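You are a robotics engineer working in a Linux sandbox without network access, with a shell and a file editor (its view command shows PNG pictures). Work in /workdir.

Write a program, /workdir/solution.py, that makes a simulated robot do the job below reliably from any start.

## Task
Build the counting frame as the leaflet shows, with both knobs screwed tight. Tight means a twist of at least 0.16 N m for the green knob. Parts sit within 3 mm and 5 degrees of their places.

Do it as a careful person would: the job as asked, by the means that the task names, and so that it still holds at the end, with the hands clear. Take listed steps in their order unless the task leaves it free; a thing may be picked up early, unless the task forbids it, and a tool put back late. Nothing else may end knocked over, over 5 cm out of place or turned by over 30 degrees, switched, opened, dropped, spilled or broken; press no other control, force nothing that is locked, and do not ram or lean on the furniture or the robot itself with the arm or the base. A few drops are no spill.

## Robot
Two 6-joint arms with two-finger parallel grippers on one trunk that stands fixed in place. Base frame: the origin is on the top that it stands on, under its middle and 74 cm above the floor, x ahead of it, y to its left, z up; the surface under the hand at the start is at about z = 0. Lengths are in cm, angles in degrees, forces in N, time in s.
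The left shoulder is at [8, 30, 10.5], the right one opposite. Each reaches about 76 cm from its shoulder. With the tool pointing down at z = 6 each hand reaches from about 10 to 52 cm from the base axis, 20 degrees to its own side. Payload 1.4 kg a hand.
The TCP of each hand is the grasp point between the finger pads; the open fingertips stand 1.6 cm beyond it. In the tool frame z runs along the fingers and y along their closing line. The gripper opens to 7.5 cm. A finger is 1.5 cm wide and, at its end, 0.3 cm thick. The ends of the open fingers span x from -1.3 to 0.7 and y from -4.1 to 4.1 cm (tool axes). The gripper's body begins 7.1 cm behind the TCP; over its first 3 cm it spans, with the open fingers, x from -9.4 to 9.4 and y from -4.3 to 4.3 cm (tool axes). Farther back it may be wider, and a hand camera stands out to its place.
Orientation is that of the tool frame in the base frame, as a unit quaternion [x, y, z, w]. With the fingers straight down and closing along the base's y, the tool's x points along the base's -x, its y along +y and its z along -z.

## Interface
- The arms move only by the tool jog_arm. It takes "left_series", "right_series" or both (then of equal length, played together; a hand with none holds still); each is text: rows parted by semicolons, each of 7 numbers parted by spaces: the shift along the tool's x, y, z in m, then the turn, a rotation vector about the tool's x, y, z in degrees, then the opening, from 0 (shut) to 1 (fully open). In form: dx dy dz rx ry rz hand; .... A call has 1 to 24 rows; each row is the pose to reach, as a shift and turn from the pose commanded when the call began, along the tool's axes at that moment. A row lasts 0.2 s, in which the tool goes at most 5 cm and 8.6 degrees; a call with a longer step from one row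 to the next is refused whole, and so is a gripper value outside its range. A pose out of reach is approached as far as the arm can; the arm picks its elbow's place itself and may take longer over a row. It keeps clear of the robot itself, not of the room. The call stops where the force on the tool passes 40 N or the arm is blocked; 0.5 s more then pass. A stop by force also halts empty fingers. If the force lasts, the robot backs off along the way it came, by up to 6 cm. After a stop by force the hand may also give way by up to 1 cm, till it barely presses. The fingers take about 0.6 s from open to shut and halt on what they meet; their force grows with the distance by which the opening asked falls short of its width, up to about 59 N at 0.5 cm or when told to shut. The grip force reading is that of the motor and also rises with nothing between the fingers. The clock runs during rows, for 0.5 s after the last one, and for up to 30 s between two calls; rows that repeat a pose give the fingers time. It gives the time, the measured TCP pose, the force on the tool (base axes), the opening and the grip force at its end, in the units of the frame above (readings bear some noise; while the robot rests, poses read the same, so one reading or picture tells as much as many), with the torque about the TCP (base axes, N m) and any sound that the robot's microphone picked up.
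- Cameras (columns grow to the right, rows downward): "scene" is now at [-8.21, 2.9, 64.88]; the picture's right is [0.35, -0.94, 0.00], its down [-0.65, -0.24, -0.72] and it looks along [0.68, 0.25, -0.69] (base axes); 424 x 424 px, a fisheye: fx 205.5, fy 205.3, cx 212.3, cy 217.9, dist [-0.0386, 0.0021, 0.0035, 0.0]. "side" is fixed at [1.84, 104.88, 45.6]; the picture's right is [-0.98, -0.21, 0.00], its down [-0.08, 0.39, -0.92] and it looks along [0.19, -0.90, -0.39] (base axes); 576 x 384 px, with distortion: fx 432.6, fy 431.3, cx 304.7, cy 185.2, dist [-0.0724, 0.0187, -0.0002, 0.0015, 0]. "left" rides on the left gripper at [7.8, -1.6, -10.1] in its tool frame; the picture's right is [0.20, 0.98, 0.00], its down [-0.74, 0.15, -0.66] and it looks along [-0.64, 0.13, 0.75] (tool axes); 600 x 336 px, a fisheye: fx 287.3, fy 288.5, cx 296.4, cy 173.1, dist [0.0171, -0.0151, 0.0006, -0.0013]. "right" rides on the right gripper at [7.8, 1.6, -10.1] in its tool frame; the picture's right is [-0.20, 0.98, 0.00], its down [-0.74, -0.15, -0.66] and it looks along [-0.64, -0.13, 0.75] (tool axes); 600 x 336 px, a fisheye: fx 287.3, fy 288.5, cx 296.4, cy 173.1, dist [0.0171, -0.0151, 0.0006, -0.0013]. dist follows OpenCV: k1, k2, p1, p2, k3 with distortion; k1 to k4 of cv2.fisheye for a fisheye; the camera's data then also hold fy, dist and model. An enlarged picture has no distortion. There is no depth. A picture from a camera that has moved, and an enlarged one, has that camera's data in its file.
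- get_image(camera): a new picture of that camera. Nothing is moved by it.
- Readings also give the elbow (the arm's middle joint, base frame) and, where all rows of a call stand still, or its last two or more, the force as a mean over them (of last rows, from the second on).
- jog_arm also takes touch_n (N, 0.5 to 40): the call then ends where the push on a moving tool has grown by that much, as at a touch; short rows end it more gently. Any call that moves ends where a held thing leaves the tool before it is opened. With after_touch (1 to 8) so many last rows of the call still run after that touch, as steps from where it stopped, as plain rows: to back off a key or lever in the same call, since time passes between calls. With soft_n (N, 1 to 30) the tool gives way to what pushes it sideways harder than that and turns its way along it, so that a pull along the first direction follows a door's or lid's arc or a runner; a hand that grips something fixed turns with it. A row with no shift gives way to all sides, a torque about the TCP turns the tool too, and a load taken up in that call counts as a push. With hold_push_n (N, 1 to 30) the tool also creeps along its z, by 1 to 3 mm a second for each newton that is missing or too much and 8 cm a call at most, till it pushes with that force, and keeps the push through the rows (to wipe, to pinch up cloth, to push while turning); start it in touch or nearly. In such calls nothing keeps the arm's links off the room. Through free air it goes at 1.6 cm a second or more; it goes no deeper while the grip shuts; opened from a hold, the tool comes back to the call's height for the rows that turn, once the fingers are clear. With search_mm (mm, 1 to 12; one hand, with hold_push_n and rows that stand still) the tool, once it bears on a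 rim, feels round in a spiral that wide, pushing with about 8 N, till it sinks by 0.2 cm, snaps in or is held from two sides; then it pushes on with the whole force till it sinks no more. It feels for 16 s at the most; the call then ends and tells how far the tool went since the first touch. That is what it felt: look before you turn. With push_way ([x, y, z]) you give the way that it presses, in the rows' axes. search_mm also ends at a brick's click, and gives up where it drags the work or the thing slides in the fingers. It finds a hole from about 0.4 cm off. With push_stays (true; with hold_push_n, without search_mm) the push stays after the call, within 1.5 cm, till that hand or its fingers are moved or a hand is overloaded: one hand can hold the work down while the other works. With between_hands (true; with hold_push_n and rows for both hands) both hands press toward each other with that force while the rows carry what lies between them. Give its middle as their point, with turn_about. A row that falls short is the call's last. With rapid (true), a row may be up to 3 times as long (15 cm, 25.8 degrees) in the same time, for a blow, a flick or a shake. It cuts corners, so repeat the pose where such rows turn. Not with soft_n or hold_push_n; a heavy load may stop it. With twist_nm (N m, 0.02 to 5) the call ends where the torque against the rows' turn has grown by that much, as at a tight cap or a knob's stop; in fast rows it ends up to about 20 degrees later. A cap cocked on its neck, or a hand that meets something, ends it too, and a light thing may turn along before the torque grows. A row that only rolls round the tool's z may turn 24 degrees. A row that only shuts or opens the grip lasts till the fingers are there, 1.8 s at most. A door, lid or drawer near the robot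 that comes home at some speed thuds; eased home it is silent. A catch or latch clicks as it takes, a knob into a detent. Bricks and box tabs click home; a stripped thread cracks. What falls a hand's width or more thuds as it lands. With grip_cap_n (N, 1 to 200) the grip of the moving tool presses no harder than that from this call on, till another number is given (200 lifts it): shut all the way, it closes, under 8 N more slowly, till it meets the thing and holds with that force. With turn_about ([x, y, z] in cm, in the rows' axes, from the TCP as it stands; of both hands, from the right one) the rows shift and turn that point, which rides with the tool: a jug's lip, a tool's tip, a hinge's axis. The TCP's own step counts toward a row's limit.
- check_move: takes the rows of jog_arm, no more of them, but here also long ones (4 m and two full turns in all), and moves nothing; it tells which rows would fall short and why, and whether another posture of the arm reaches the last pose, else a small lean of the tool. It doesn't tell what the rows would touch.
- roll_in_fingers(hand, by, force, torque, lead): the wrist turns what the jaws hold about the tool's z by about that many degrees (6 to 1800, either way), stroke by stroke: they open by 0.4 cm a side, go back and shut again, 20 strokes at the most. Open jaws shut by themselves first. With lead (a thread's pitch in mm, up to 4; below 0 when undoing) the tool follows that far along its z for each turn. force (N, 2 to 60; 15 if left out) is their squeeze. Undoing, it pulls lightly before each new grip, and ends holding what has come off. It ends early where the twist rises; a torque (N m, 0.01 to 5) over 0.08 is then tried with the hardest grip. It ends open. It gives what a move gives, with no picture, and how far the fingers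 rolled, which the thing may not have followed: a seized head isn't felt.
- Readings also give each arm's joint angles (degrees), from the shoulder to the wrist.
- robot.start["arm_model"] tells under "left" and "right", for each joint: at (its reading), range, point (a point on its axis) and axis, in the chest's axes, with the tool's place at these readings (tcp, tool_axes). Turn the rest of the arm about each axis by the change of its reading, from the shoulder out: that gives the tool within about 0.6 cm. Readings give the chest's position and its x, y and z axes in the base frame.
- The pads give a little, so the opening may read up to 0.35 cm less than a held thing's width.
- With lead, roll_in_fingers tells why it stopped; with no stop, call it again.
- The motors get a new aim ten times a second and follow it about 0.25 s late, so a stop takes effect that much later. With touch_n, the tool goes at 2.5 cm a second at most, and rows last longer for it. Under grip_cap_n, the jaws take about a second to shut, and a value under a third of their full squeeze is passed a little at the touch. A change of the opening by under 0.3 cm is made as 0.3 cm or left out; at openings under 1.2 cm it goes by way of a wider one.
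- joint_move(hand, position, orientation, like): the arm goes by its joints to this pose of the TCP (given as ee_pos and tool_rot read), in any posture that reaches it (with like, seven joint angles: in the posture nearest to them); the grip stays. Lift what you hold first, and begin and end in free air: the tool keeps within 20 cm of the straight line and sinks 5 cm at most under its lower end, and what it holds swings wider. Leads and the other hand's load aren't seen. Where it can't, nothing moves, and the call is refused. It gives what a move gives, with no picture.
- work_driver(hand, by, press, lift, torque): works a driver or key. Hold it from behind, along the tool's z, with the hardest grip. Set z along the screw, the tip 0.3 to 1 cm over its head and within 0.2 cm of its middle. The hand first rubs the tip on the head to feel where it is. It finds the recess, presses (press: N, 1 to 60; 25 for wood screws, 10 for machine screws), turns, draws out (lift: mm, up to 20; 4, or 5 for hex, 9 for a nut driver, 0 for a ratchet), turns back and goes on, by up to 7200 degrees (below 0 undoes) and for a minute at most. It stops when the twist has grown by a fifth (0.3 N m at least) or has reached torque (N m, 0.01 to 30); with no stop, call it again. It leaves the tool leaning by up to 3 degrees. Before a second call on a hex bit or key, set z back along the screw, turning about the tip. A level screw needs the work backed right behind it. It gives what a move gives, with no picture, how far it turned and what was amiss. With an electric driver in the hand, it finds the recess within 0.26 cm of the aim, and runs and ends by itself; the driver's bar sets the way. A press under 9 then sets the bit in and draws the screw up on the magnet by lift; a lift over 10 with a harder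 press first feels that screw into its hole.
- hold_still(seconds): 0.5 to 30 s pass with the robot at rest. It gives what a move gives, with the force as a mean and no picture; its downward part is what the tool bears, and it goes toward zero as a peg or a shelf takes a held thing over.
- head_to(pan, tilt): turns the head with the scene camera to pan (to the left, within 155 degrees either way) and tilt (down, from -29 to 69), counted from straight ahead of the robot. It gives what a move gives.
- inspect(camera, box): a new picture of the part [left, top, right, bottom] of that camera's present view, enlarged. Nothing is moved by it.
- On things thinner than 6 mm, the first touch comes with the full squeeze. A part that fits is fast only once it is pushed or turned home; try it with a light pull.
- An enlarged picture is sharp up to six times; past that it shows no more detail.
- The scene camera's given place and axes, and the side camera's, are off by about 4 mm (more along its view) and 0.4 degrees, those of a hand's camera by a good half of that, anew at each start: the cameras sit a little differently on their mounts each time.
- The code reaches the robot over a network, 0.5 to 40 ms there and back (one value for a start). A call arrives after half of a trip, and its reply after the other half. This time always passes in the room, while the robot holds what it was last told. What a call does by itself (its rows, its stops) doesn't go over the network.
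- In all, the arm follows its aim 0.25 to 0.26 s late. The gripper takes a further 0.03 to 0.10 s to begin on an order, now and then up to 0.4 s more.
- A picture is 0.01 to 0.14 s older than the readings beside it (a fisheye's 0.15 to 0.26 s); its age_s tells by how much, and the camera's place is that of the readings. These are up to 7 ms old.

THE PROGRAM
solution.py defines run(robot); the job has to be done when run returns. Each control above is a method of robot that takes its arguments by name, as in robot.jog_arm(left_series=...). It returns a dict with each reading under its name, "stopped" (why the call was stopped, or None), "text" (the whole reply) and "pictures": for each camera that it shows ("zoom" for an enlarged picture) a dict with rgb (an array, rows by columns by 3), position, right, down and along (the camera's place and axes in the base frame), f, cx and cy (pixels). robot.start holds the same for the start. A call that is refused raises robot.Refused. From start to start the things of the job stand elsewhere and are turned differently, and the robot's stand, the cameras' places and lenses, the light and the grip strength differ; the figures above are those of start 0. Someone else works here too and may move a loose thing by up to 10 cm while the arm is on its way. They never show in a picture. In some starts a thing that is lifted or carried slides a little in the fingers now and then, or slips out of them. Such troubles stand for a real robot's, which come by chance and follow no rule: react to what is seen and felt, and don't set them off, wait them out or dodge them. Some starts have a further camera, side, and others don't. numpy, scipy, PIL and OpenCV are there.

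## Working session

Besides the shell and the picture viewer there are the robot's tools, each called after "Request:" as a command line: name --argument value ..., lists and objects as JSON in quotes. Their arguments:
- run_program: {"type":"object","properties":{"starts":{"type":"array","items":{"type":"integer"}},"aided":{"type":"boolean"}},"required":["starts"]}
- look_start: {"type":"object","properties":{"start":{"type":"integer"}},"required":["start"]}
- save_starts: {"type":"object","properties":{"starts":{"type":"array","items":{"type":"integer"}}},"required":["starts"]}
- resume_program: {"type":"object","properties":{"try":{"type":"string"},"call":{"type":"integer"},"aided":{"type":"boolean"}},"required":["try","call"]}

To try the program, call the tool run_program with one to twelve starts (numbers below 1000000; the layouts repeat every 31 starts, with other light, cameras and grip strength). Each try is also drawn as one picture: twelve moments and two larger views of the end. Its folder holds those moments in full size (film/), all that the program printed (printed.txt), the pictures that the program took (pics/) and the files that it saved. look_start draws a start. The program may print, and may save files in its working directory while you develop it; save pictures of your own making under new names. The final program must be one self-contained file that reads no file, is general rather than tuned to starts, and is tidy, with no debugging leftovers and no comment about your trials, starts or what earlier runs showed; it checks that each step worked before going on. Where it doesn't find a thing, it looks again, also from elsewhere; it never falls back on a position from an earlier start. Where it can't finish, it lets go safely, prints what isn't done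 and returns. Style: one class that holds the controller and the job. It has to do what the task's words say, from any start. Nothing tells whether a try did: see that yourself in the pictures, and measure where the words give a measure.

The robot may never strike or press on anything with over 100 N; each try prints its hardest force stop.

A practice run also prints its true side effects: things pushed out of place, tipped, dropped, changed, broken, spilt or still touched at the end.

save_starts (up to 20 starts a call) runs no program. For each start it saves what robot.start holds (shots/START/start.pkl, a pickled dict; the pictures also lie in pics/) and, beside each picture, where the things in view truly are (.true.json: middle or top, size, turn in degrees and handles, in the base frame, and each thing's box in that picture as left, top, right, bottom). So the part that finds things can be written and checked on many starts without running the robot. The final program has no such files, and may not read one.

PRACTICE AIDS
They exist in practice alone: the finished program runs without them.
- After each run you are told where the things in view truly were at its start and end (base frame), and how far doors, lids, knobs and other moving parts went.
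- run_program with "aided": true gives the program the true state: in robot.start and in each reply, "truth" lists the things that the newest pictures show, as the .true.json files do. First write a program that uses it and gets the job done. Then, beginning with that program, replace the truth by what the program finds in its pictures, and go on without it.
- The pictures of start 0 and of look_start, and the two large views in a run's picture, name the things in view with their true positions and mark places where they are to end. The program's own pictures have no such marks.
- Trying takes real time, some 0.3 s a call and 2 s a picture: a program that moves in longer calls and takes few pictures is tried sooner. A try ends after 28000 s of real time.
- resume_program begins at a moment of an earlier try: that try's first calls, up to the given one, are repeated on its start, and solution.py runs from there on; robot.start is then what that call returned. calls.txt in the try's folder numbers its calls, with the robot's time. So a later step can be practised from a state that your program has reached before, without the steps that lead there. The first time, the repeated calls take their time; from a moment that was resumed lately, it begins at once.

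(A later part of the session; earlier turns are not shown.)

Request:
run_program --starts '[211,221,226,231,236,238,243,246,250,253,255,263]' --aided true

```text
start 211: the program ran to its end; ended at 1603 s after 890 calls; force stops 0; side effects: none; picture: runs/050_start211/film.png
truly, at the start (base frame, cm): counting frame base middle [24.2, -2.5, 9.3], turned 106.0 degrees; wooden rod middle [43.6, -15.6, 8.5], turned -112.0 degrees; wooden rod middle [40.6, -19.1, 8.5], turned -45.0 degrees; wooden rod middle [38.6, -23.0, 8.5], turned -112.0 degrees; red wooden bead middle [33.3, 34.6, 1.8], turned -75.0 degrees; red wooden bead middle [28.7, 26.8, 1.8], turned -75.0 degrees; yellow wooden bead middle [25.5, 39.1, 1.8], turned -75.0 degrees; yellow wooden bead middle [41.1, 30.0, 1.8], turned -75.0 degrees; yellow wooden bead middle [31.7, 40.8, 1.8], turned -75.0 degrees; blue wooden bead middle [27.1, 33.0, 1.8], turned -75.0 degrees; blue wooden bead middle [34.9, 28.4, 1.8], turned -75.0 degrees; blue wooden bead middle [37.9, 42.4, 1.8], turned -75.0 degrees; blue wooden bead middle [39.5, 36.2, 1.8], turned -75.0 degrees; top rail middle [34.7, 15.7, 0.9], turned 171.0 degrees; green knob middle [41.5, -8.0, 1.2], turned -69.0 degrees; green knob middle [37.6, 7.0, 1.2], turned -132.0 degrees
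truly, at the end (base frame, cm): counting frame base middle [22.6, -2.8, 9.3], turned 98.0 degrees; wooden rod middle [21.9, 2.1, 8.7], turned -48.0 degrees; wooden rod middle [23.3, -7.8, 8.7], turned -23.0 degrees; wooden rod middle [22.6, -2.8, 8.7], turned -58.0 degrees; red wooden bead middle [23.3, -7.7, 4.1], turned -142.0 degrees; red wooden bead middle [23.3, -7.7, 6.7], turned -159.0 degrees; yellow wooden bead middle [22.5, -2.8, 9.3], turned 150.0 degrees; yellow wooden bead middle [22.5, -2.9, 6.7], turned -158.0 degrees; yellow wooden bead middle [22.6, -2.8, 4.1], turned -160.0 degrees; blue wooden bead middle [21.8, 2.2, 6.7], turned -176.0 degrees; blue wooden bead middle [21.9, 2.2, 4.1], turned -143.0 degrees; blue wooden bead middle [21.9, 2.1, 11.9], turned -159.0 degrees; blue wooden bead middle [21.9, 2.1, 9.3], turned -158.0 degrees; top rail middle [22.6, -2.8, 16.7], turned 98.0 degrees; green knob middle [21.2, 6.9, 18.7], turned -77.0 degrees; green knob middle [24.0, -12.5, 18.7], turned -158.0 degrees
The counting frame is built. [tighten(9.8,) @743]
real time 2329 calls 890 t 1600.7 [tighten(9.8,) @743]

start 221: the program ran to its end; ended at 1555 s after 896 calls; force stops 0; side effects: none; picture: runs/050_start221/film.png
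truly, at the start (base frame, cm): counting frame base middle [22.4, 23.7, 9.3], turned -68.0 degrees; wooden rod middle [27.9, -3.4, 8.5], turned -91.0 degrees; wooden rod middle [27.8, -7.9, 8.5], turned -91.0 degrees; wooden rod middle [27.8, -12.4, 8.5], turned -91.0 degrees; red wooden bead middle [35.0, 53.8, 1.8], turned -112.0 degrees; red wooden bead middle [26.6, 50.3, 1.8], turned -112.0 degrees; yellow wooden bead middle [31.5, 62.2, 1.8], turned -112.0 degrees; yellow wooden bead middle [38.4, 45.5, 1.8], turned -112.0 degrees; yellow wooden bead middle [37.4, 59.7, 1.8], turned -112.0 degrees; blue wooden bead middle [29.0, 56.3, 1.8], turned -112.0 degrees; blue wooden bead middle [32.5, 47.9, 1.8], turned -112.0 degrees; blue wooden bead middle [43.3, 57.3, 1.8], turned -112.0 degrees; blue wooden bead middle [40.9, 51.4, 1.8], turned -112.0 degrees; top rail middle [37.2, 24.8, 0.9], turned -89.0 degrees; green knob middle [47.0, -4.5, 1.2], turned -169.0 degrees; green knob middle [18.0, 6.2, 1.2], turned -38.0 degrees
truly, at the end (base frame, cm): counting frame base middle [22.1, 23.1, 9.3], turned -91.0 degrees; wooden rod middle [22.1, 23.1, 8.7], turned -16.0 degrees; wooden rod middle [22.0, 18.1, 8.7], turned -103.0 degrees; wooden rod middle [22.2, 28.1, 8.7], turned -16.0 degrees; red wooden bead middle [22.2, 28.0, 6.7], turned -151.0 degrees; red wooden bead middle [22.2, 28.1, 4.1], turned -150.0 degrees; yellow wooden bead middle [22.1, 23.1, 6.7], turned 167.0 degrees; yellow wooden bead middle [22.1, 23.1, 4.1], turned 179.0 degrees; yellow wooden bead middle [22.0, 23.0, 9.3], turned 164.0 degrees; blue wooden bead middle [21.9, 18.1, 6.7], turned 150.0 degrees; blue wooden bead middle [22.0, 18.1, 4.1], turned 166.0 degrees; blue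 wooden bead middle [21.9, 18.1, 9.3], turned 153.0 degrees; blue wooden bead middle [22.0, 18.1, 11.9], turned 166.0 degrees; top rail middle [22.1, 23.0, 16.7], turned -91.0 degrees; green knob middle [22.3, 32.9, 18.7], turned -134.0 degrees; green knob middle [21.9, 13.3, 18.7], turned -40.0 degrees
NOTE shift base left [ 4. -2.] -15  [22.4, 23.7, 9.3] yaw -68.0 tilt 0  >  [25.9, 21.2, 9.3] yaw -85.0 tilt 0 | est-true [-0.41  0.07  0.  ] lean 0.0 [shift_base: call 37 t=77.9 @37]
The counting frame is built. [tighten(9.8,) @743]
real time 2378 calls 896 t 1552.5 [tighten(9.8,) @743]

start 226: the program ran to its end; ended at 1606 s after 891 calls; force stops 0; side effects: none; picture: runs/050_start226/film.png
truly, at the start (base frame, cm): counting frame base middle [21.9, -2.6, 9.3], turned 138.0 degrees; wooden rod middle [35.1, -27.9, 8.5], turned -87.0 degrees; wooden rod middle [35.3, -32.4, 8.5], turned -87.0 degrees; wooden rod middle [35.5, -36.9, 8.5], turned -87.0 degrees; red wooden bead middle [27.5, 26.7, 1.8], turned -109.0 degrees; red wooden bead middle [19.4, 22.8, 1.8], turned -109.0 degrees; yellow wooden bead middle [23.5, 34.9, 1.8], turned -109.0 degrees; yellow wooden bead middle [31.5, 18.6, 1.8], turned -109.0 degrees; yellow wooden bead middle [29.6, 32.8, 1.8], turned -109.0 degrees; blue wooden bead middle [21.4, 28.8, 1.8], turned -109.0 degrees; blue wooden bead middle [25.4, 20.7, 1.8], turned -109.0 degrees; blue wooden bead middle [35.6, 30.7, 1.8], turned -109.0 degrees; blue wooden bead middle [33.5, 24.7, 1.8], turned -109.0 degrees; top rail middle [41.8, -8.6, 0.9], turned 102.0 degrees; green knob middle [26.2, -26.0, 1.2], turned 131.0 degrees; green knob middle [26.0, -31.8, 1.2], turned -166.0 degrees
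truly, at the end (base frame, cm): counting frame base middle [21.8, -2.9, 9.3], turned 136.0 degrees; wooden rod middle [25.4, -6.3, 8.7], turned -40.0 degrees; wooden rod middle [18.2, 0.6, 8.7], turned -24.0 degrees; wooden rod middle [21.8, -2.9, 8.7], turned -39.0 degrees; red wooden bead middle [25.4, -6.3, 6.7], turned 174.0 degrees; red wooden bead middle [25.5, -6.3, 4.1], turned -139.0 degrees; yellow wooden bead middle [21.8, -2.8, 9.3], turned 145.0 degrees; yellow wooden bead middle [21.8, -2.9, 4.1], turned -157.0 degrees; yellow wooden bead middle [21.8, -2.9, 6.7], turned -140.0 degrees; blue wooden bead middle [18.2, 0.6, 11.9], turned 157.0 degrees; blue wooden bead middle [18.2, 0.6, 4.1], turned -168.0 degrees; blue wooden bead middle [18.2, 0.6, 9.3], turned -170.0 degrees; blue wooden bead middle [18.2, 0.6, 6.7], turned -170.0 degrees; top rail middle [21.8, -2.9, 16.7], turned 136.0 degrees; green knob middle [28.9, -9.7, 18.7], turned -157.0 degrees; green knob middle [14.8, 3.9, 18.7], turned -50.0 degrees
Setback: the right hand cannot reach [28.2 24.6  4.3]. [thread_bead('blue', 5.0, 4.1) @348]
The counting frame is built. [tighten(9.8,) @742]
real time 2335 calls 891 t 1602.8 [tighten(9.8,) @742]

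start 231: the program ran to its end; ended at 1786 s after 1012 calls; force stops 0; side effects: none; picture: runs/050_start231/film.png
truly, at the start (base frame, cm): counting frame base middle [21.8, 18.7, 9.3], turned -178.0 degrees; wooden rod middle [30.5, -13.4, 8.5], turned -99.0 degrees; wooden rod middle [29.8, -17.9, 8.5], turned -99.0 degrees; wooden rod middle [29.0, -21.9, 8.5], turned -100.0 degrees; red wooden bead middle [25.3, 43.7, 1.8], turned -81.0 degrees; red wooden bead middle [20.0, 36.3, 1.8], turned -81.0 degrees; yellow wooden bead middle [18.0, 49.0, 1.8], turned -81.0 degrees; yellow wooden bead middle [32.7, 38.4, 1.8], turned -81.0 degrees; yellow wooden bead middle [24.3, 50.0, 1.8], turned -81.0 degrees; blue wooden bead middle [19.0, 42.6, 1.8], turned -81.0 degrees; blue wooden bead middle [26.3, 37.3, 1.8], turned -81.0 degrees; blue wooden bead middle [30.6, 51.0, 1.8], turned -81.0 degrees; blue wooden bead middle [31.7, 44.7, 1.8], turned -81.0 degrees; top rail middle [41.3, 11.9, 0.9], turned 73.0 degrees; green knob middle [10.9, 4.7, 1.2], turned -120.0 degrees; green knob middle [30.7, 9.5, 1.2], turned -166.0 degrees
truly, at the end (base frame, cm): counting frame base middle [22.1, 20.0, 9.3], turned 178.0 degrees; wooden rod middle [27.1, 19.8, 8.7], turned -70.0 degrees; wooden rod middle [17.1, 20.2, 8.7], turned -37.0 degrees; wooden rod middle [22.1, 20.0, 8.7], turned -73.0 degrees; red wooden bead middle [27.1, 19.9, 4.1], turned -160.0 degrees; red wooden bead middle [27.0, 19.9, 6.7], turned 145.0 degrees; yellow wooden bead middle [22.1, 20.0, 9.3], turned 152.0 degrees; yellow wooden bead middle [22.1, 20.0, 4.1], turned -132.0 degrees; yellow wooden bead middle [22.1, 20.0, 6.7], turned -142.0 degrees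; blue wooden bead middle [17.1, 20.3, 11.9], turned 155.0 degrees; blue wooden bead middle [17.1, 20.3, 9.3], turned -160.0 degrees; blue wooden bead middle [17.1, 20.3, 6.7], turned -160.0 degrees; blue wooden bead middle [17.1, 20.2, 4.1], turned -144.0 degrees; top rail middle [22.1, 20.0, 16.7], turned 178.0 degrees; green knob middle [12.3, 20.4, 18.7], turned -138.0 degrees; green knob middle [31.9, 19.6, 18.7], turned -160.0 degrees
Setback: the knob 1 is not where it was. [start_knob('knob', 9.8, 19.3) @602]
  [876] !! None ["right hand out of reach, approached as far as the arm can: row 1 (row 1: the arm can't take that pose from this posture; short by 0.0 cm and 3.0 degrees [tighten(9.8,) @819]
  [913] !! None ["right hand out of reach, approached as far as the arm can: row 1 (row 1: the arm can't take that pose from this posture; short by 0.0 cm and 3.0 degrees [tighten(9.8,) @819]
The counting frame is built. [tighten(9.8,) @819]
real time 2553 calls 1012 t 1783.7 [tighten(9.8,) @819]

start 236: the program ran to its end; ended at 1395 s after 824 calls; force stops 0; side effects: none; picture: runs/050_start236/film.png
truly, at the start (base frame, cm): counting frame base middle [28.5, -3.9, 9.3], turned -79.0 degrees; wooden rod middle [46.5, -26.7, 8.5], turned -73.0 degrees; wooden rod middle [47.8, -31.0, 8.5], turned -73.0 degrees; wooden rod middle [49.1, -35.9, 8.5], turned -61.0 degrees; red wooden bead middle [32.0, 26.4, 1.8], turned -72.0 degrees; red wooden bead middle [27.8, 18.3, 1.8], turned -72.0 degrees; yellow wooden bead middle [23.9, 30.5, 1.8], turned -72.0 degrees; yellow wooden bead middle [40.0, 22.3, 1.8], turned -72.0 degrees; yellow wooden bead middle [30.0, 32.5, 1.8], turned -72.0 degrees; blue wooden bead middle [25.9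, 24.4, 1.8], turned -72.0 degrees; blue wooden bead middle [33.9, 20.3, 1.8], turned -72.0 degrees; blue wooden bead middle [36.1, 34.5, 1.8], turned -72.0 degrees; blue wooden bead middle [38.0, 28.4, 1.8], turned -72.0 degrees; top rail middle [38.2, -7.3, 0.9], turned -90.0 degrees; green knob middle [44.5, -10.6, 1.2], turned 121.0 degrees; green knob middle [17.7, -11.3, 1.2], turned -124.0 degrees
truly, at the end (base frame, cm): counting frame base middle [28.2, -3.9, 9.3], turned -80.0 degrees; wooden rod middle [27.4, 1.0, 8.7], turned -2.0 degrees; wooden rod middle [29.1, -8.8, 8.7], turned -2.0 degrees; wooden rod middle [28.2, -3.9, 8.7], turned 9.0 degrees; red wooden bead middle [27.5, 1.0, 6.7], turned -133.0 degrees; red wooden bead middle [27.4, 1.0, 4.1], turned -74.0 degrees; yellow wooden bead middle [28.2, -3.9, 9.3], turned -91.0 degrees; yellow wooden bead middle [28.3, -3.9, 6.7], turned -134.0 degrees; yellow wooden bead middle [28.2, -3.9, 4.1], turned -172.0 degrees; blue wooden bead middle [29.1, -8.8, 11.9], turned -149.0 degrees; blue wooden bead middle [29.1, -8.9, 4.1], turned -119.0 degrees; blue wooden bead middle [29.1, -8.8, 6.7], turned -133.0 degrees; blue wooden bead middle [29.1, -8.8, 9.3], turned -139.0 degrees; top rail middle [28.2, -3.9, 16.7], turned -80.0 degrees; green knob middle [26.6, 5.8, 18.7], turned 146.0 degrees; green knob middle [29.9, -13.6, 18.7], turned -91.0 degrees
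The counting frame is built. [tighten(9.8,) @698]
real time 2242 calls 824 t 1392.2 [tighten(9.8,) @698]

start 238: the program ran to its end; ended at 1570 s after 883 calls; force stops 0; side effects: none; picture: runs/050_start238/film.png
truly, at the start (base frame, cm): counting frame base middle [24.5, 8.9, 9.3], turned 153.0 degrees; wooden rod middle [38.5, -9.8, 8.5], turned -109.0 degrees; wooden rod middle [37.0, -14.0, 8.5], turned -109.0 degrees; wooden rod middle [35.6, -18.3, 8.5], turned -109.0 degrees; red wooden bead middle [29.4, 44.1, 1.8], turned -75.0 degrees; red wooden bead middle [24.9, 36.2, 1.8], turned -75.0 degrees; yellow wooden bead middle [21.5, 48.6, 1.8], turned -75.0 degrees; yellow wooden bead middle [37.3, 39.6, 1.8], turned -75.0 degrees; yellow wooden bead middle [27.7, 50.3, 1.8], turned -75.0 degrees; blue wooden bead middle [23.2, 42.4, 1.8], turned -75.0 degrees; blue wooden bead middle [31.1, 37.9, 1.8], turned -75.0 degrees; blue wooden bead middle [33.9, 52.0, 1.8], turned -75.0 degrees; blue wooden bead middle [35.6, 45.8, 1.8], turned -75.0 degrees; top rail middle [41.7, 14.2, 0.9], turned 81.0 degrees; green knob middle [6.3, -10.0, 1.2], turned 65.0 degrees; green knob middle [47.4, -6.3, 1.2], turned 156.0 degrees
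truly, at the end (base frame, cm): counting frame base middle [25.3, 9.7, 9.3], turned 152.0 degrees; wooden rod middle [29.7, 7.4, 8.7], turned -123.0 degrees; wooden rod middle [25.3, 9.7, 8.7], turned -107.0 degrees; wooden rod middle [20.9, 12.1, 8.7], turned -45.0 degrees; red wooden bead middle [29.8, 7.3, 4.1], turned -165.0 degrees; red wooden bead middle [29.7, 7.3, 6.7], turned -165.0 degrees; yellow wooden bead middle [25.4, 9.6, 9.3], turned 165.0 degrees; yellow wooden bead middle [25.3, 9.7, 6.7], turned -138.0 degrees; yellow wooden bead middle [25.4, 9.7, 4.1], turned -154.0 degrees; blue wooden bead middle [21.0, 12.0, 11.9], turned 177.0 degrees; blue wooden bead middle [21.0, 12.1, 4.1], turned -153.0 degrees; blue wooden bead middle [21.0, 12.0, 9.3], turned -166.0 degrees; blue wooden bead middle [21.0, 12.0, 6.7], turned -151.0 degrees; top rail middle [25.4, 9.7, 16.7], turned 152.0 degrees; green knob middle [16.7, 14.3, 18.7], turned 96.0 degrees; green knob middle [34.0, 5.1, 18.7], turned 152.0 degrees
The counting frame is built. [tighten(9.8,) @715]
real time 2429 calls 883 t 1567.3 [tighten(9.8,) @715]

start 243: the program ran to its end; ended at 1677 s after 925 calls; force stops 0; side effects: none; picture: runs/050_start243/film.png
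truly, at the start (base frame, cm): counting frame base middle [23.8, 10.8, 9.3], turned 133.0 degrees; wooden rod middle [37.8, -6.8, 8.5], turned -104.0 degrees; wooden rod middle [36.7, -11.2, 8.5], turned -104.0 degrees; wooden rod middle [35.6, -15.6, 8.5], turned -104.0 degrees; red wooden bead middle [26.3, 44.3, 1.8], turned -84.0 degrees; red wooden bead middle [20.7, 37.2, 1.8], turned -84.0 degrees; yellow wooden bead middle [19.3, 49.9, 1.8], turned -84.0 degrees; yellow wooden bead middle [33.4, 38.6, 1.8], turned -84.0 degrees; yellow wooden bead middle [25.6, 50.6, 1.8], turned -84.0 degrees; blue wooden bead middle [20.0, 43.6, 1.8], turned -84.0 degrees; blue wooden bead middle [27.0, 37.9, 1.8], turned -84.0 degrees; blue wooden bead middle [32.0, 51.3, 1.8], turned -84.0 degrees; blue wooden bead middle [32.7, 45.0, 1.8], turned -84.0 degrees; top rail middle [42.5, 14.9, 0.9], turned 112.0 degrees; green knob middle [36.1, -23.7, 1.2], turned -41.0 degrees; green knob middle [9.6, -15.7, 1.2], turned -108.0 degrees
truly, at the end (base frame, cm): counting frame base middle [24.6, 11.1, 9.3], turned 128.0 degrees; wooden rod middle [21.6, 15.0, 8.7], turned -108.0 degrees; wooden rod middle [27.8, 7.2, 8.7], turned -130.0 degrees; wooden rod middle [24.7, 11.1, 8.7], turned -85.0 degrees; red wooden bead middle [27.8, 7.1, 4.1], turned -177.0 degrees; red wooden bead middle [27.8, 7.1, 6.7], turned 172.0 degrees; yellow wooden bead middle [24.7, 11.1, 6.7], turned 157.0 degrees; yellow wooden bead middle [24.7, 11.1, 9.3], turned -151.0 degrees; yellow wooden bead middle [24.7, 11.1, 4.1], turned -161.0 degrees; blue wooden bead middle [21.5, 15.0, 11.9], turned 154.0 degrees; blue wooden bead middle [21.6, 14.9, 9.3], turned -178.0 degrees; blue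 wooden bead middle [21.6, 14.9, 6.7], turned -178.0 degrees; blue wooden bead middle [21.6, 14.9, 4.1], turned -162.0 degrees; top rail middle [24.7, 11.1, 16.7], turned 128.0 degrees; green knob middle [18.6, 18.8, 18.7], turned 12.0 degrees; green knob middle [30.7, 3.4, 18.7], turned -44.0 degrees
The counting frame is built. [tighten(9.8,) @723]
real time 2436 calls 925 t 1675.4 [tighten(9.8,) @723]

start 246: the program ran to its end; ended at 1639 s after 905 calls; force stops 0; side effects: none; picture: runs/050_start246/film.png
truly, at the start (base frame, cm): counting frame base middle [19.5, 8.8, 9.3], turned -112.0 degrees; wooden rod middle [44.3, -7.9, 8.5], turned -112.0 degrees; wooden rod middle [42.6, -12.1, 8.5], turned -112.0 degrees; wooden rod middle [40.9, -16.3, 8.5], turned -112.0 degrees; red wooden bead middle [32.8, 45.8, 1.8], turned -71.0 degrees; red wooden bead middle [28.7, 37.7, 1.8], turned -71.0 degrees; yellow wooden bead middle [24.7, 49.8, 1.8], turned -71.0 degrees; yellow wooden bead middle [40.9, 41.8, 1.8], turned -71.0 degrees; yellow wooden bead middle [30.7, 51.9, 1.8], turned -71.0 degrees; blue wooden bead middle [26.7, 43.8, 1.8], turned -71.0 degrees; blue wooden bead middle [34.8, 39.7, 1.8], turned -71.0 degrees; blue wooden bead middle [36.8, 53.9, 1.8], turned -71.0 degrees; blue wooden bead middle [38.8, 47.8, 1.8], turned -71.0 degrees; top rail middle [40.2, 19.9, 0.9], turned 48.0 degrees; green knob middle [50.1, -24.6, 1.2], turned 96.0 degrees; green knob middle [18.0, -19.2, 1.2], turned -30.0 degrees
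truly, at the end (base frame, cm): counting frame base middle [18.2, 11.5, 9.3], turned -123.0 degrees; wooden rod middle [20.9, 15.7, 8.7], turned -114.0 degrees; wooden rod middle [18.2, 11.5, 8.7], turned -111.0 degrees; wooden rod middle [15.5, 7.3, 8.7], turned -68.0 degrees; red wooden bead middle [20.9, 15.6, 6.7], turned -136.0 degrees; red wooden bead middle [20.9, 15.6, 4.1], turned -158.0 degrees; yellow wooden bead middle [18.3, 11.4, 6.7], turned 156.0 degrees; yellow wooden bead middle [18.3, 11.4, 9.3], turned -158.0 degrees; yellow wooden bead middle [18.3, 11.4, 4.1], turned -174.0 degrees; blue wooden bead middle [15.5, 7.3, 6.7], turned 150.0 degrees; blue wooden bead middle [15.5, 7.3, 4.1], turned -172.0 degrees; blue wooden bead middle [15.4, 7.3, 11.9], turned 159.0 degrees; blue wooden bead middle [15.4, 7.3, 9.3], turned 159.0 degrees; top rail middle [18.2, 11.4, 16.7], turned 57.0 degrees; green knob middle [12.9, 3.3, 18.7], turned 161.0 degrees; green knob middle [23.6, 19.7, 18.7], turned 11.0 degrees
The counting frame is built. [tighten(9.8,) @765]
real time 2386 calls 905 t 1636.4 [tighten(9.8,) @765]

start 250: the program ran to its end; ended at 1528 s after 873 calls; force stops 0; side effects: none; picture: runs/050_start250/film.png
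truly, at the start (base frame, cm): counting frame base middle [29.1, 1.7, 9.3], turned -72.0 degrees; wooden rod middle [47.1, -17.1, 8.5], turned -104.0 degrees; wooden rod middle [46.5, -21.4, 8.5], turned -105.0 degrees; wooden rod middle [45.2, -25.6, 8.5], turned -100.0 degrees; red wooden bead middle [26.9, 36.7, 1.8], turned -86.0 degrees; red wooden bead middle [21.0, 29.8, 1.8], turned -86.0 degrees; yellow wooden bead middle [20.1, 42.6, 1.8], turned -86.0 degrees; yellow wooden bead middle [33.8, 30.7, 1.8], turned -86.0 degrees; yellow wooden bead middle [26.5, 43.0, 1.8], turned -86.0 degrees; blue wooden bead middle [20.6, 36.2, 1.8], turned -86.0 degrees; blue wooden bead middle [27.4, 30.3, 1.8], turned -86.0 degrees; blue wooden bead middle [32.9, 43.5, 1.8], turned -86.0 degrees; blue wooden bead middle [33.3, 37.1, 1.8], turned -86.0 degrees; top rail middle [42.1, 4.3, 0.9], turned -98.0 degrees; green knob middle [35.6, -14.5, 1.2], turned 60.0 degrees; green knob middle [30.6, -34.1, 1.2], turned 83.0 degrees
truly, at the end (base frame, cm): counting frame base middle [28.9, 1.8, 9.3], turned -73.0 degrees; wooden rod middle [28.9, 1.8, 8.7], turned -59.0 degrees; wooden rod middle [30.4, -3.0, 8.7], turned -106.0 degrees; wooden rod middle [27.5, 6.6, 8.7], turned -39.0 degrees; red wooden bead middle [27.5, 6.5, 4.1], turned -159.0 degrees; red wooden bead middle [27.4, 6.5, 6.7], turned -177.0 degrees; yellow wooden bead middle [28.9, 1.8, 9.3], turned 142.0 degrees; yellow wooden bead middle [28.9, 1.8, 4.1], turned -163.0 degrees; yellow wooden bead middle [28.9, 1.8, 6.7], turned 168.0 degrees; blue wooden bead middle [30.4, -2.9, 11.9], turned -176.0 degrees; blue wooden bead middle [30.4, -2.9, 9.3], turned -179.0 degrees; blue wooden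 bead middle [30.4, -2.9, 6.7], turned -177.0 degrees; blue wooden bead middle [30.3, -2.9, 4.1], turned -162.0 degrees; top rail middle [28.9, 1.8, 16.7], turned -73.0 degrees; green knob middle [31.8, -7.6, 18.7], turned 88.0 degrees; green knob middle [26.1, 11.2, 18.7], turned 178.0 degrees
Setback: the blue 1 is not where it was. [thread_bead('blue', 5.0, 11.899999999999999) @441]
  [624] !! None ["left hand out of reach, approached as far as the arm can: row 1 (row 1: the arm can't take that pose from this posture; short by 0.0 cm and 4.0 degrees) [tighten(-9.8,) @598]
The counting frame is built. [tighten(9.8,) @736]
real time 2346 calls 873 t 1525.9 [tighten(9.8,) @736]

start 253: the program ran to its end; ended at 1566 s after 947 calls; force stops 0; side effects: none; picture: runs/050_start253/film.png
truly, at the start (base frame, cm): counting frame base middle [14.8, -9.9, 9.3], turned -68.0 degrees; wooden rod middle [32.4, -28.1, 8.5], turned -120.0 degrees; wooden rod middle [30.2, -32.4, 8.5], turned -120.0 degrees; wooden rod middle [27.9, -35.9, 8.5], turned -120.0 degrees; red wooden bead middle [33.9, 24.5, 1.8], turned -54.0 degrees; red wooden bead middle [32.5, 15.5, 1.8], turned -54.0 degrees; yellow wooden bead middle [24.9, 25.9, 1.8], turned -54.0 degrees; yellow wooden bead middle [42.8, 23.1, 1.8], turned -54.0 degrees; yellow wooden bead middle [30.1, 29.7, 1.8], turned -54.0 degrees; blue wooden bead middle [28.7, 20.7, 1.8], turned -54.0 degrees; blue wooden bead middle [37.6, 19.3, 1.8], turned -54.0 degrees; blue wooden bead middle [35.3, 33.4, 1.8], turned -54.0 degrees; blue wooden bead middle [39.1, 28.2, 1.8], turned -54.0 degrees; top rail middle [38.1, -10.5, 0.9], turned 82.0 degrees; green knob middle [35.7, -47.1, 1.2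], turned -128.0 degrees; green knob middle [18.7, -40.9, 1.2], turned 157.0 degrees
truly, at the end (base frame, cm): counting frame base middle [15.1, -10.0, 9.3], turned -70.0 degrees; wooden rod middle [15.1, -10.0, 8.7], turned -25.0 degrees; wooden rod middle [16.8, -14.7, 8.7], turned -38.0 degrees; wooden rod middle [13.4, -5.3, 8.7], turned -56.0 degrees; red wooden bead middle [13.3, -5.3, 6.7], turned -117.0 degrees; red wooden bead middle [13.3, -5.3, 4.1], turned -58.0 degrees; yellow wooden bead middle [15.1, -10.1, 9.3], turned -75.0 degrees; yellow wooden bead middle [15.1, -10.1, 6.7], turned -114.0 degrees; yellow wooden bead middle [15.1, -10.1, 4.1], turned -148.0 degrees; blue wooden bead middle [16.8, -14.7, 6.7], turned -133.0 degrees; blue wooden bead middle [16.8, -14.7, 4.1], turned -116.0 degrees; blue wooden bead middle [16.8, -14.7, 9.3], turned -116.0 degrees; blue wooden bead middle [16.8, -14.7, 11.9], turned -150.0 degrees; top rail middle [15.1, -10.0, 16.7], turned 110.0 degrees; green knob middle [11.7, -0.8, 18.7], turned -7.0 degrees; green knob middle [18.4, -19.2, 18.7], turned 168.0 degrees
Setback: the blue 3 is not where it was. [thread_bead('blue', 5.0, 11.899999999999999) @442]
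The counting frame is built. [tighten(9.8,) @752]
real time 2481 calls 947 t 1563.5 [tighten(9.8,) @752]

start 255: the program ran to its end; ended at 1566 s after 866 calls; force stops 0; side effects: none; picture: runs/050_start255/film.png
truly, at the start (base frame, cm): counting frame base middle [27.3, -3.6, 9.3], turned -90.0 degrees; wooden rod middle [33.8, -31.7, 8.5], turned -92.0 degrees; wooden rod middle [33.6, -36.2, 8.5], turned -92.0 degrees; wooden rod middle [33.5, -40.7, 8.5], turned -92.0 degrees; red wooden bead middle [30.3, 26.0, 1.8], turned -127.0 degrees; red wooden bead middle [21.3, 24.7, 1.8], turned -127.0 degrees; yellow wooden bead middle [29.0, 35.0, 1.8], turned -127.0 degrees; yellow wooden bead middle [31.6, 17.1, 1.8], turned -127.0 degrees; yellow wooden bead middle [34.1, 31.2, 1.8], turned -127.0 degrees; blue wooden bead middle [25.1, 29.9, 1.8], turned -127.0 degrees; blue wooden bead middle [26.5, 20.9, 1.8], turned -127.0 degrees; blue wooden bead middle [39.2, 27.4, 1.8], turned -127.0 degrees; blue wooden bead middle [35.4, 22.2, 1.8], turned -127.0 degrees; top rail middle [40.1, -2.9, 0.9], turned 111.0 degrees; green knob middle [16.7, -25.8, 1.2], turned 67.0 degrees; green knob middle [15.9, -2.1, 1.2], turned 67.0 degrees
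truly, at the end (base frame, cm): counting frame base middle [27.1, -3.4, 9.3], turned -93.0 degrees; wooden rod middle [27.1, -3.4, 8.7], turned -36.0 degrees; wooden rod middle [26.8, -8.4, 8.7], turned -4.0 degrees; wooden rod middle [27.4, 1.6, 8.7], turned -20.0 degrees; red wooden bead middle [27.3, 1.6, 6.7], turned -161.0 degrees; red wooden bead middle [27.3, 1.6, 4.1], turned -125.0 degrees; yellow wooden bead middle [27.1, -3.4, 6.7], turned 141.0 degrees; yellow wooden bead middle [27.1, -3.3, 9.3], turned 170.0 degrees; yellow wooden bead middle [27.1, -3.4, 4.1], turned -172.0 degrees; blue wooden bead middle [26.8, -8.3, 6.7], turned 141.0 degrees; blue wooden bead middle [26.8, -8.3, 4.1], turned -150.0 degrees; blue wooden bead middle [26.9, -8.3, 11.9], turned 176.0 degrees; blue wooden bead middle [26.8, -8.3, 9.3], turned 171.0 degrees; top rail middle [27.1, -3.3, 16.7], turned 87.0 degrees; green knob middle [26.6, -13.2, 18.7], turned 106.0 degrees; green knob middle [27.6, 6.4, 18.7], turned 91.0 degrees
The counting frame is built. [tighten(9.8,) @723]
real time 2335 calls 866 t 1562.8 [tighten(9.8,) @723]

start 263: the program ran to its end; ended at 1489 s after 858 calls; force stops 0; side effects: none; picture: runs/050_start263/film.png
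truly, at the start (base frame, cm): counting frame base middle [21.0, -6.1, 9.3], turned 179.0 degrees; wooden rod middle [42.7, -16.2, 8.5], turned -92.0 degrees; wooden rod middle [42.6, -20.7, 8.5], turned -92.0 degrees; wooden rod middle [42.5, -25.2, 8.5], turned -92.0 degrees; red wooden bead middle [27.9, 35.0, 1.8], turned -100.0 degrees; red wooden bead middle [20.5, 29.8, 1.8], turned -100.0 degrees; yellow wooden bead middle [22.7, 42.4, 1.8], turned -100.0 degrees; yellow wooden bead middle [33.1, 27.6, 1.8], turned -100.0 degrees; yellow wooden bead middle [29.0, 41.3, 1.8], turned -100.0 degrees; blue wooden bead middle [21.6, 36.1, 1.8], turned -100.0 degrees; blue wooden bead middle [26.8, 28.7, 1.8], turned -100.0 degrees; blue wooden bead middle [35.3, 40.3, 1.8], turned -100.0 degrees; blue wooden bead middle [34.2, 33.9, 1.8], turned -100.0 degrees; top rail middle [33.6, 10.5, 0.9], turned -172.0 degrees; green knob middle [39.0, -2.9, 1.2], turned -121.0 degrees; green knob middle [32.7, -26.2, 1.2], turned -168.0 degrees
truly, at the end (base frame, cm): counting frame base middle [20.9, -6.1, 9.3], turned -180.0 degrees; wooden rod middle [25.9, -6.1, 8.7], turned -45.0 degrees; wooden rod middle [20.9, -6.1, 8.7], turned -15.0 degrees; wooden rod middle [15.9, -6.1, 8.7], turned -16.0 degrees; red wooden bead middle [25.9, -6.1, 4.1], turned 172.0 degrees; red wooden bead middle [25.8, -6.0, 6.7], turned -157.0 degrees; yellow wooden bead middle [20.9, -6.2, 9.3], turned 104.0 degrees; yellow wooden bead middle [21.0, -6.2, 4.1], turned -176.0 degrees; yellow wooden bead middle [20.9, -6.2, 6.7], turned -175.0 degrees; blue wooden bead middle [15.9, -6.2, 11.9], turned 112.0 degrees; blue wooden bead middle [15.9, -6.2, 9.3], turned 140.0 degrees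; blue wooden bead middle [15.9, -6.1, 6.7], turned 157.0 degrees; blue wooden bead middle [15.9, -6.2, 4.1], turned 156.0 degrees; top rail middle [20.9, -6.1, 16.7], turned -180.0 degrees; green knob middle [11.1, -6.1, 18.7], turned -90.0 degrees; green knob middle [30.7, -6.1, 18.7], turned -102.0 degrees
The counting frame is built. [tighten(9.8,) @717]
real time 2254 calls 858 t 1486.4 [tighten(9.8,) @717]
```

```bash
cd /workdir && cat > /tmp/m.py <<'EOF'
import glob,re
rows=[]
for f in sorted(glob.glob('runs/0[45][0-9]_*/log.txt')):
    L=open(f).read().split('\n'); done=0
    for i,l in enumerate(L):
        if l.startswith('SURVEY'):
            # first scene line of this survey
            j=i-1
            while j>0 and not L[j].startswith(('Setback','  done','NOTE','SURVEY')): j-=1
            seg=[x for x in L[j:i] if 'see scene' in x and 'base:' in x]
            if not seg: continue
            for m in re.finditer(r'((?:rod|red|yellow|blue|knob) \d|rail):([\d.]+)/(\d+)',seg[0]):
                s,c=float(m[2]),int(m[3]); b=(s*c+3.2)/(c+8)
                if b<0.3: rows.append((round(b,2),m[0],f.split('/')[1],seg[0][:8]))
for r in sorted(rows)[:60]: print(r)
print(len(rows))
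EOF
python3 /tmp/m.py
```

```text
(0.01, 'rail:0.00/272', '042_start57', '  [777] ')
(0.01, 'rail:0.00/336', '045_start136', '  [651] ')
(0.08, 'knob 2:0.00/30', '042_start74', '  [848] ')
(0.09, 'knob 1:0.00/27', '042_start74', '  [848] ')
(0.09, 'knob 2:0.00/28', '042_start57', '  [777] ')
(0.09, 'yellow 1:0.00/26', '042_start74', '  [848] ')
(0.1, 'knob 1:0.00/23', '043_start75', '  [761] ')
(0.1, 'red 1:0.00/23', '042_start57', '  [777] ')
(0.1, 'red 1:0.00/25', '042_start74', '  [848] ')
(0.1, 'red 2:0.00/24', '045_start136', '  [651] ')
(0.1, 'yellow 1:0.00/24', '042_start57', '  [777] ')
(0.1, 'yellow 1:0.00/25', '045_start136', '  [651] ')
(0.11, 'blue 2:0.00/21', '042_start57', '  [777] ')
(0.11, 'knob 1:0.00/22', '042_start57', '  [777] ')
(0.12, 'blue 1:0.00/18', '042_start57', '  [777] ')
(0.12, 'blue 1:0.00/18', '042_start74', '  [848] ')
(0.12, 'blue 2:0.00/18', '042_start74', '  [848] ')
(0.12, 'rod 1:0.04/26', '045_start136', '  [688] ')
(0.13, 'blue 1:0.00/17', '045_start136', '  [651] ')
(0.13, 'blue 2:0.00/16', '045_start136', '  [651] ')
(0.13, 'blue 4:0.00/16', '045_start136', '  [651] ')
(0.13, 'blue 4:0.00/17', '042_start74', '  [848] ')
(0.13, 'blue 4:0.01/17', '042_start57', '  [777] ')
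(0.13, 'red 1:0.00/16', '045_start136', '  [651] ')
(0.13, 'red 2:0.00/16', '042_start57', '  [777] ')
(0.13, 'red 2:0.00/16', '042_start74', '  [848] ')
(0.13, 'rod 2:0.04/23', '040_start18', '  [131] ')
(0.13, 'rod 3:0.02/19', '042_start57', '  [777] ')
(0.13, 'yellow 2:0.00/16', '045_start136', '  [651] ')
(0.13, 'yellow 2:0.00/17', '042_start57', '  [777] ')
(0.13, 'yellow 2:0.00/17', '042_start74', '  [848] ')
(0.13, 'yellow 3:0.00/17', '042_start74', '  [848] ')
(0.14, 'blue 3:0.00/15', '042_start74', '  [848] ')
(0.14, 'blue 3:0.00/15', '045_start136', '  [651] ')
(0.14, 'rod 3:0.01/16', '042_start74', '  [848] ')
(0.14, 'yellow 3:0.00/15', '045_start136', '  [651] ')
(0.14, 'yellow 3:0.02/17', '042_start57', '  [777] ')
(0.15, 'rod 1:0.00/13', '045_start136', '  [651] ')
(0.17, 'blue 3:0.06/16', '042_start57', '  [777] ')
(0.2, 'yellow 3:0.10/16', '043_start105', '  [657] ')
(0.23, 'yellow 2:0.11/11', '045_start136', '  [688] ')
(0.23, 'yellow 3:0.14/16', '043_start105', '  [766] ')
(0.23, 'yellow 3:0.14/16', '043_start105', '  [803] ')
(0.23, 'yellow 3:0.15/16', '043_start105', '  [693] ')
(0.23, 'yellow 3:0.15/16', '043_start105', '  [730] ')
(0.24, 'rod 1:0.19/23', '040_start18', '  [199] ')
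(0.24, 'yellow 2:0.12/11', '045_start136', '  [734] ')
(0.24, 'yellow 2:0.13/11', '045_start136', '  [778] ')
(0.24, 'yellow 2:0.13/11', '045_start136', '  [822] ')
(0.25, 'rod 1:0.20/23', '040_start18', '  [224] ')
(0.25, 'rod 1:0.20/23', '040_start18', '  [254] ')
(0.25, 'rod 1:0.20/23', '040_start18', '  [282] ')
(0.25, 'rod 1:0.20/23', '040_start18', '  [305] ')
(0.27, 'rod 1:0.23/26', '040_start18', '  [504] ')
(0.27, 'rod 1:0.23/28', '040_start18', '  [432] ')
(0.27, 'rod 1:0.24/29', '040_start18', '  [395] ')
(0.28, 'blue 4:0.22/17', '050_start255', '  [866] ')
(0.28, 'rod 1:0.24/27', '040_start18', '  [459] ')
(0.28, 'rod 1:0.24/28', '040_start18', '  [542] ')
(0.29, 'rod 2:0.26/28', '049_start203', '  [200] ')
60
```

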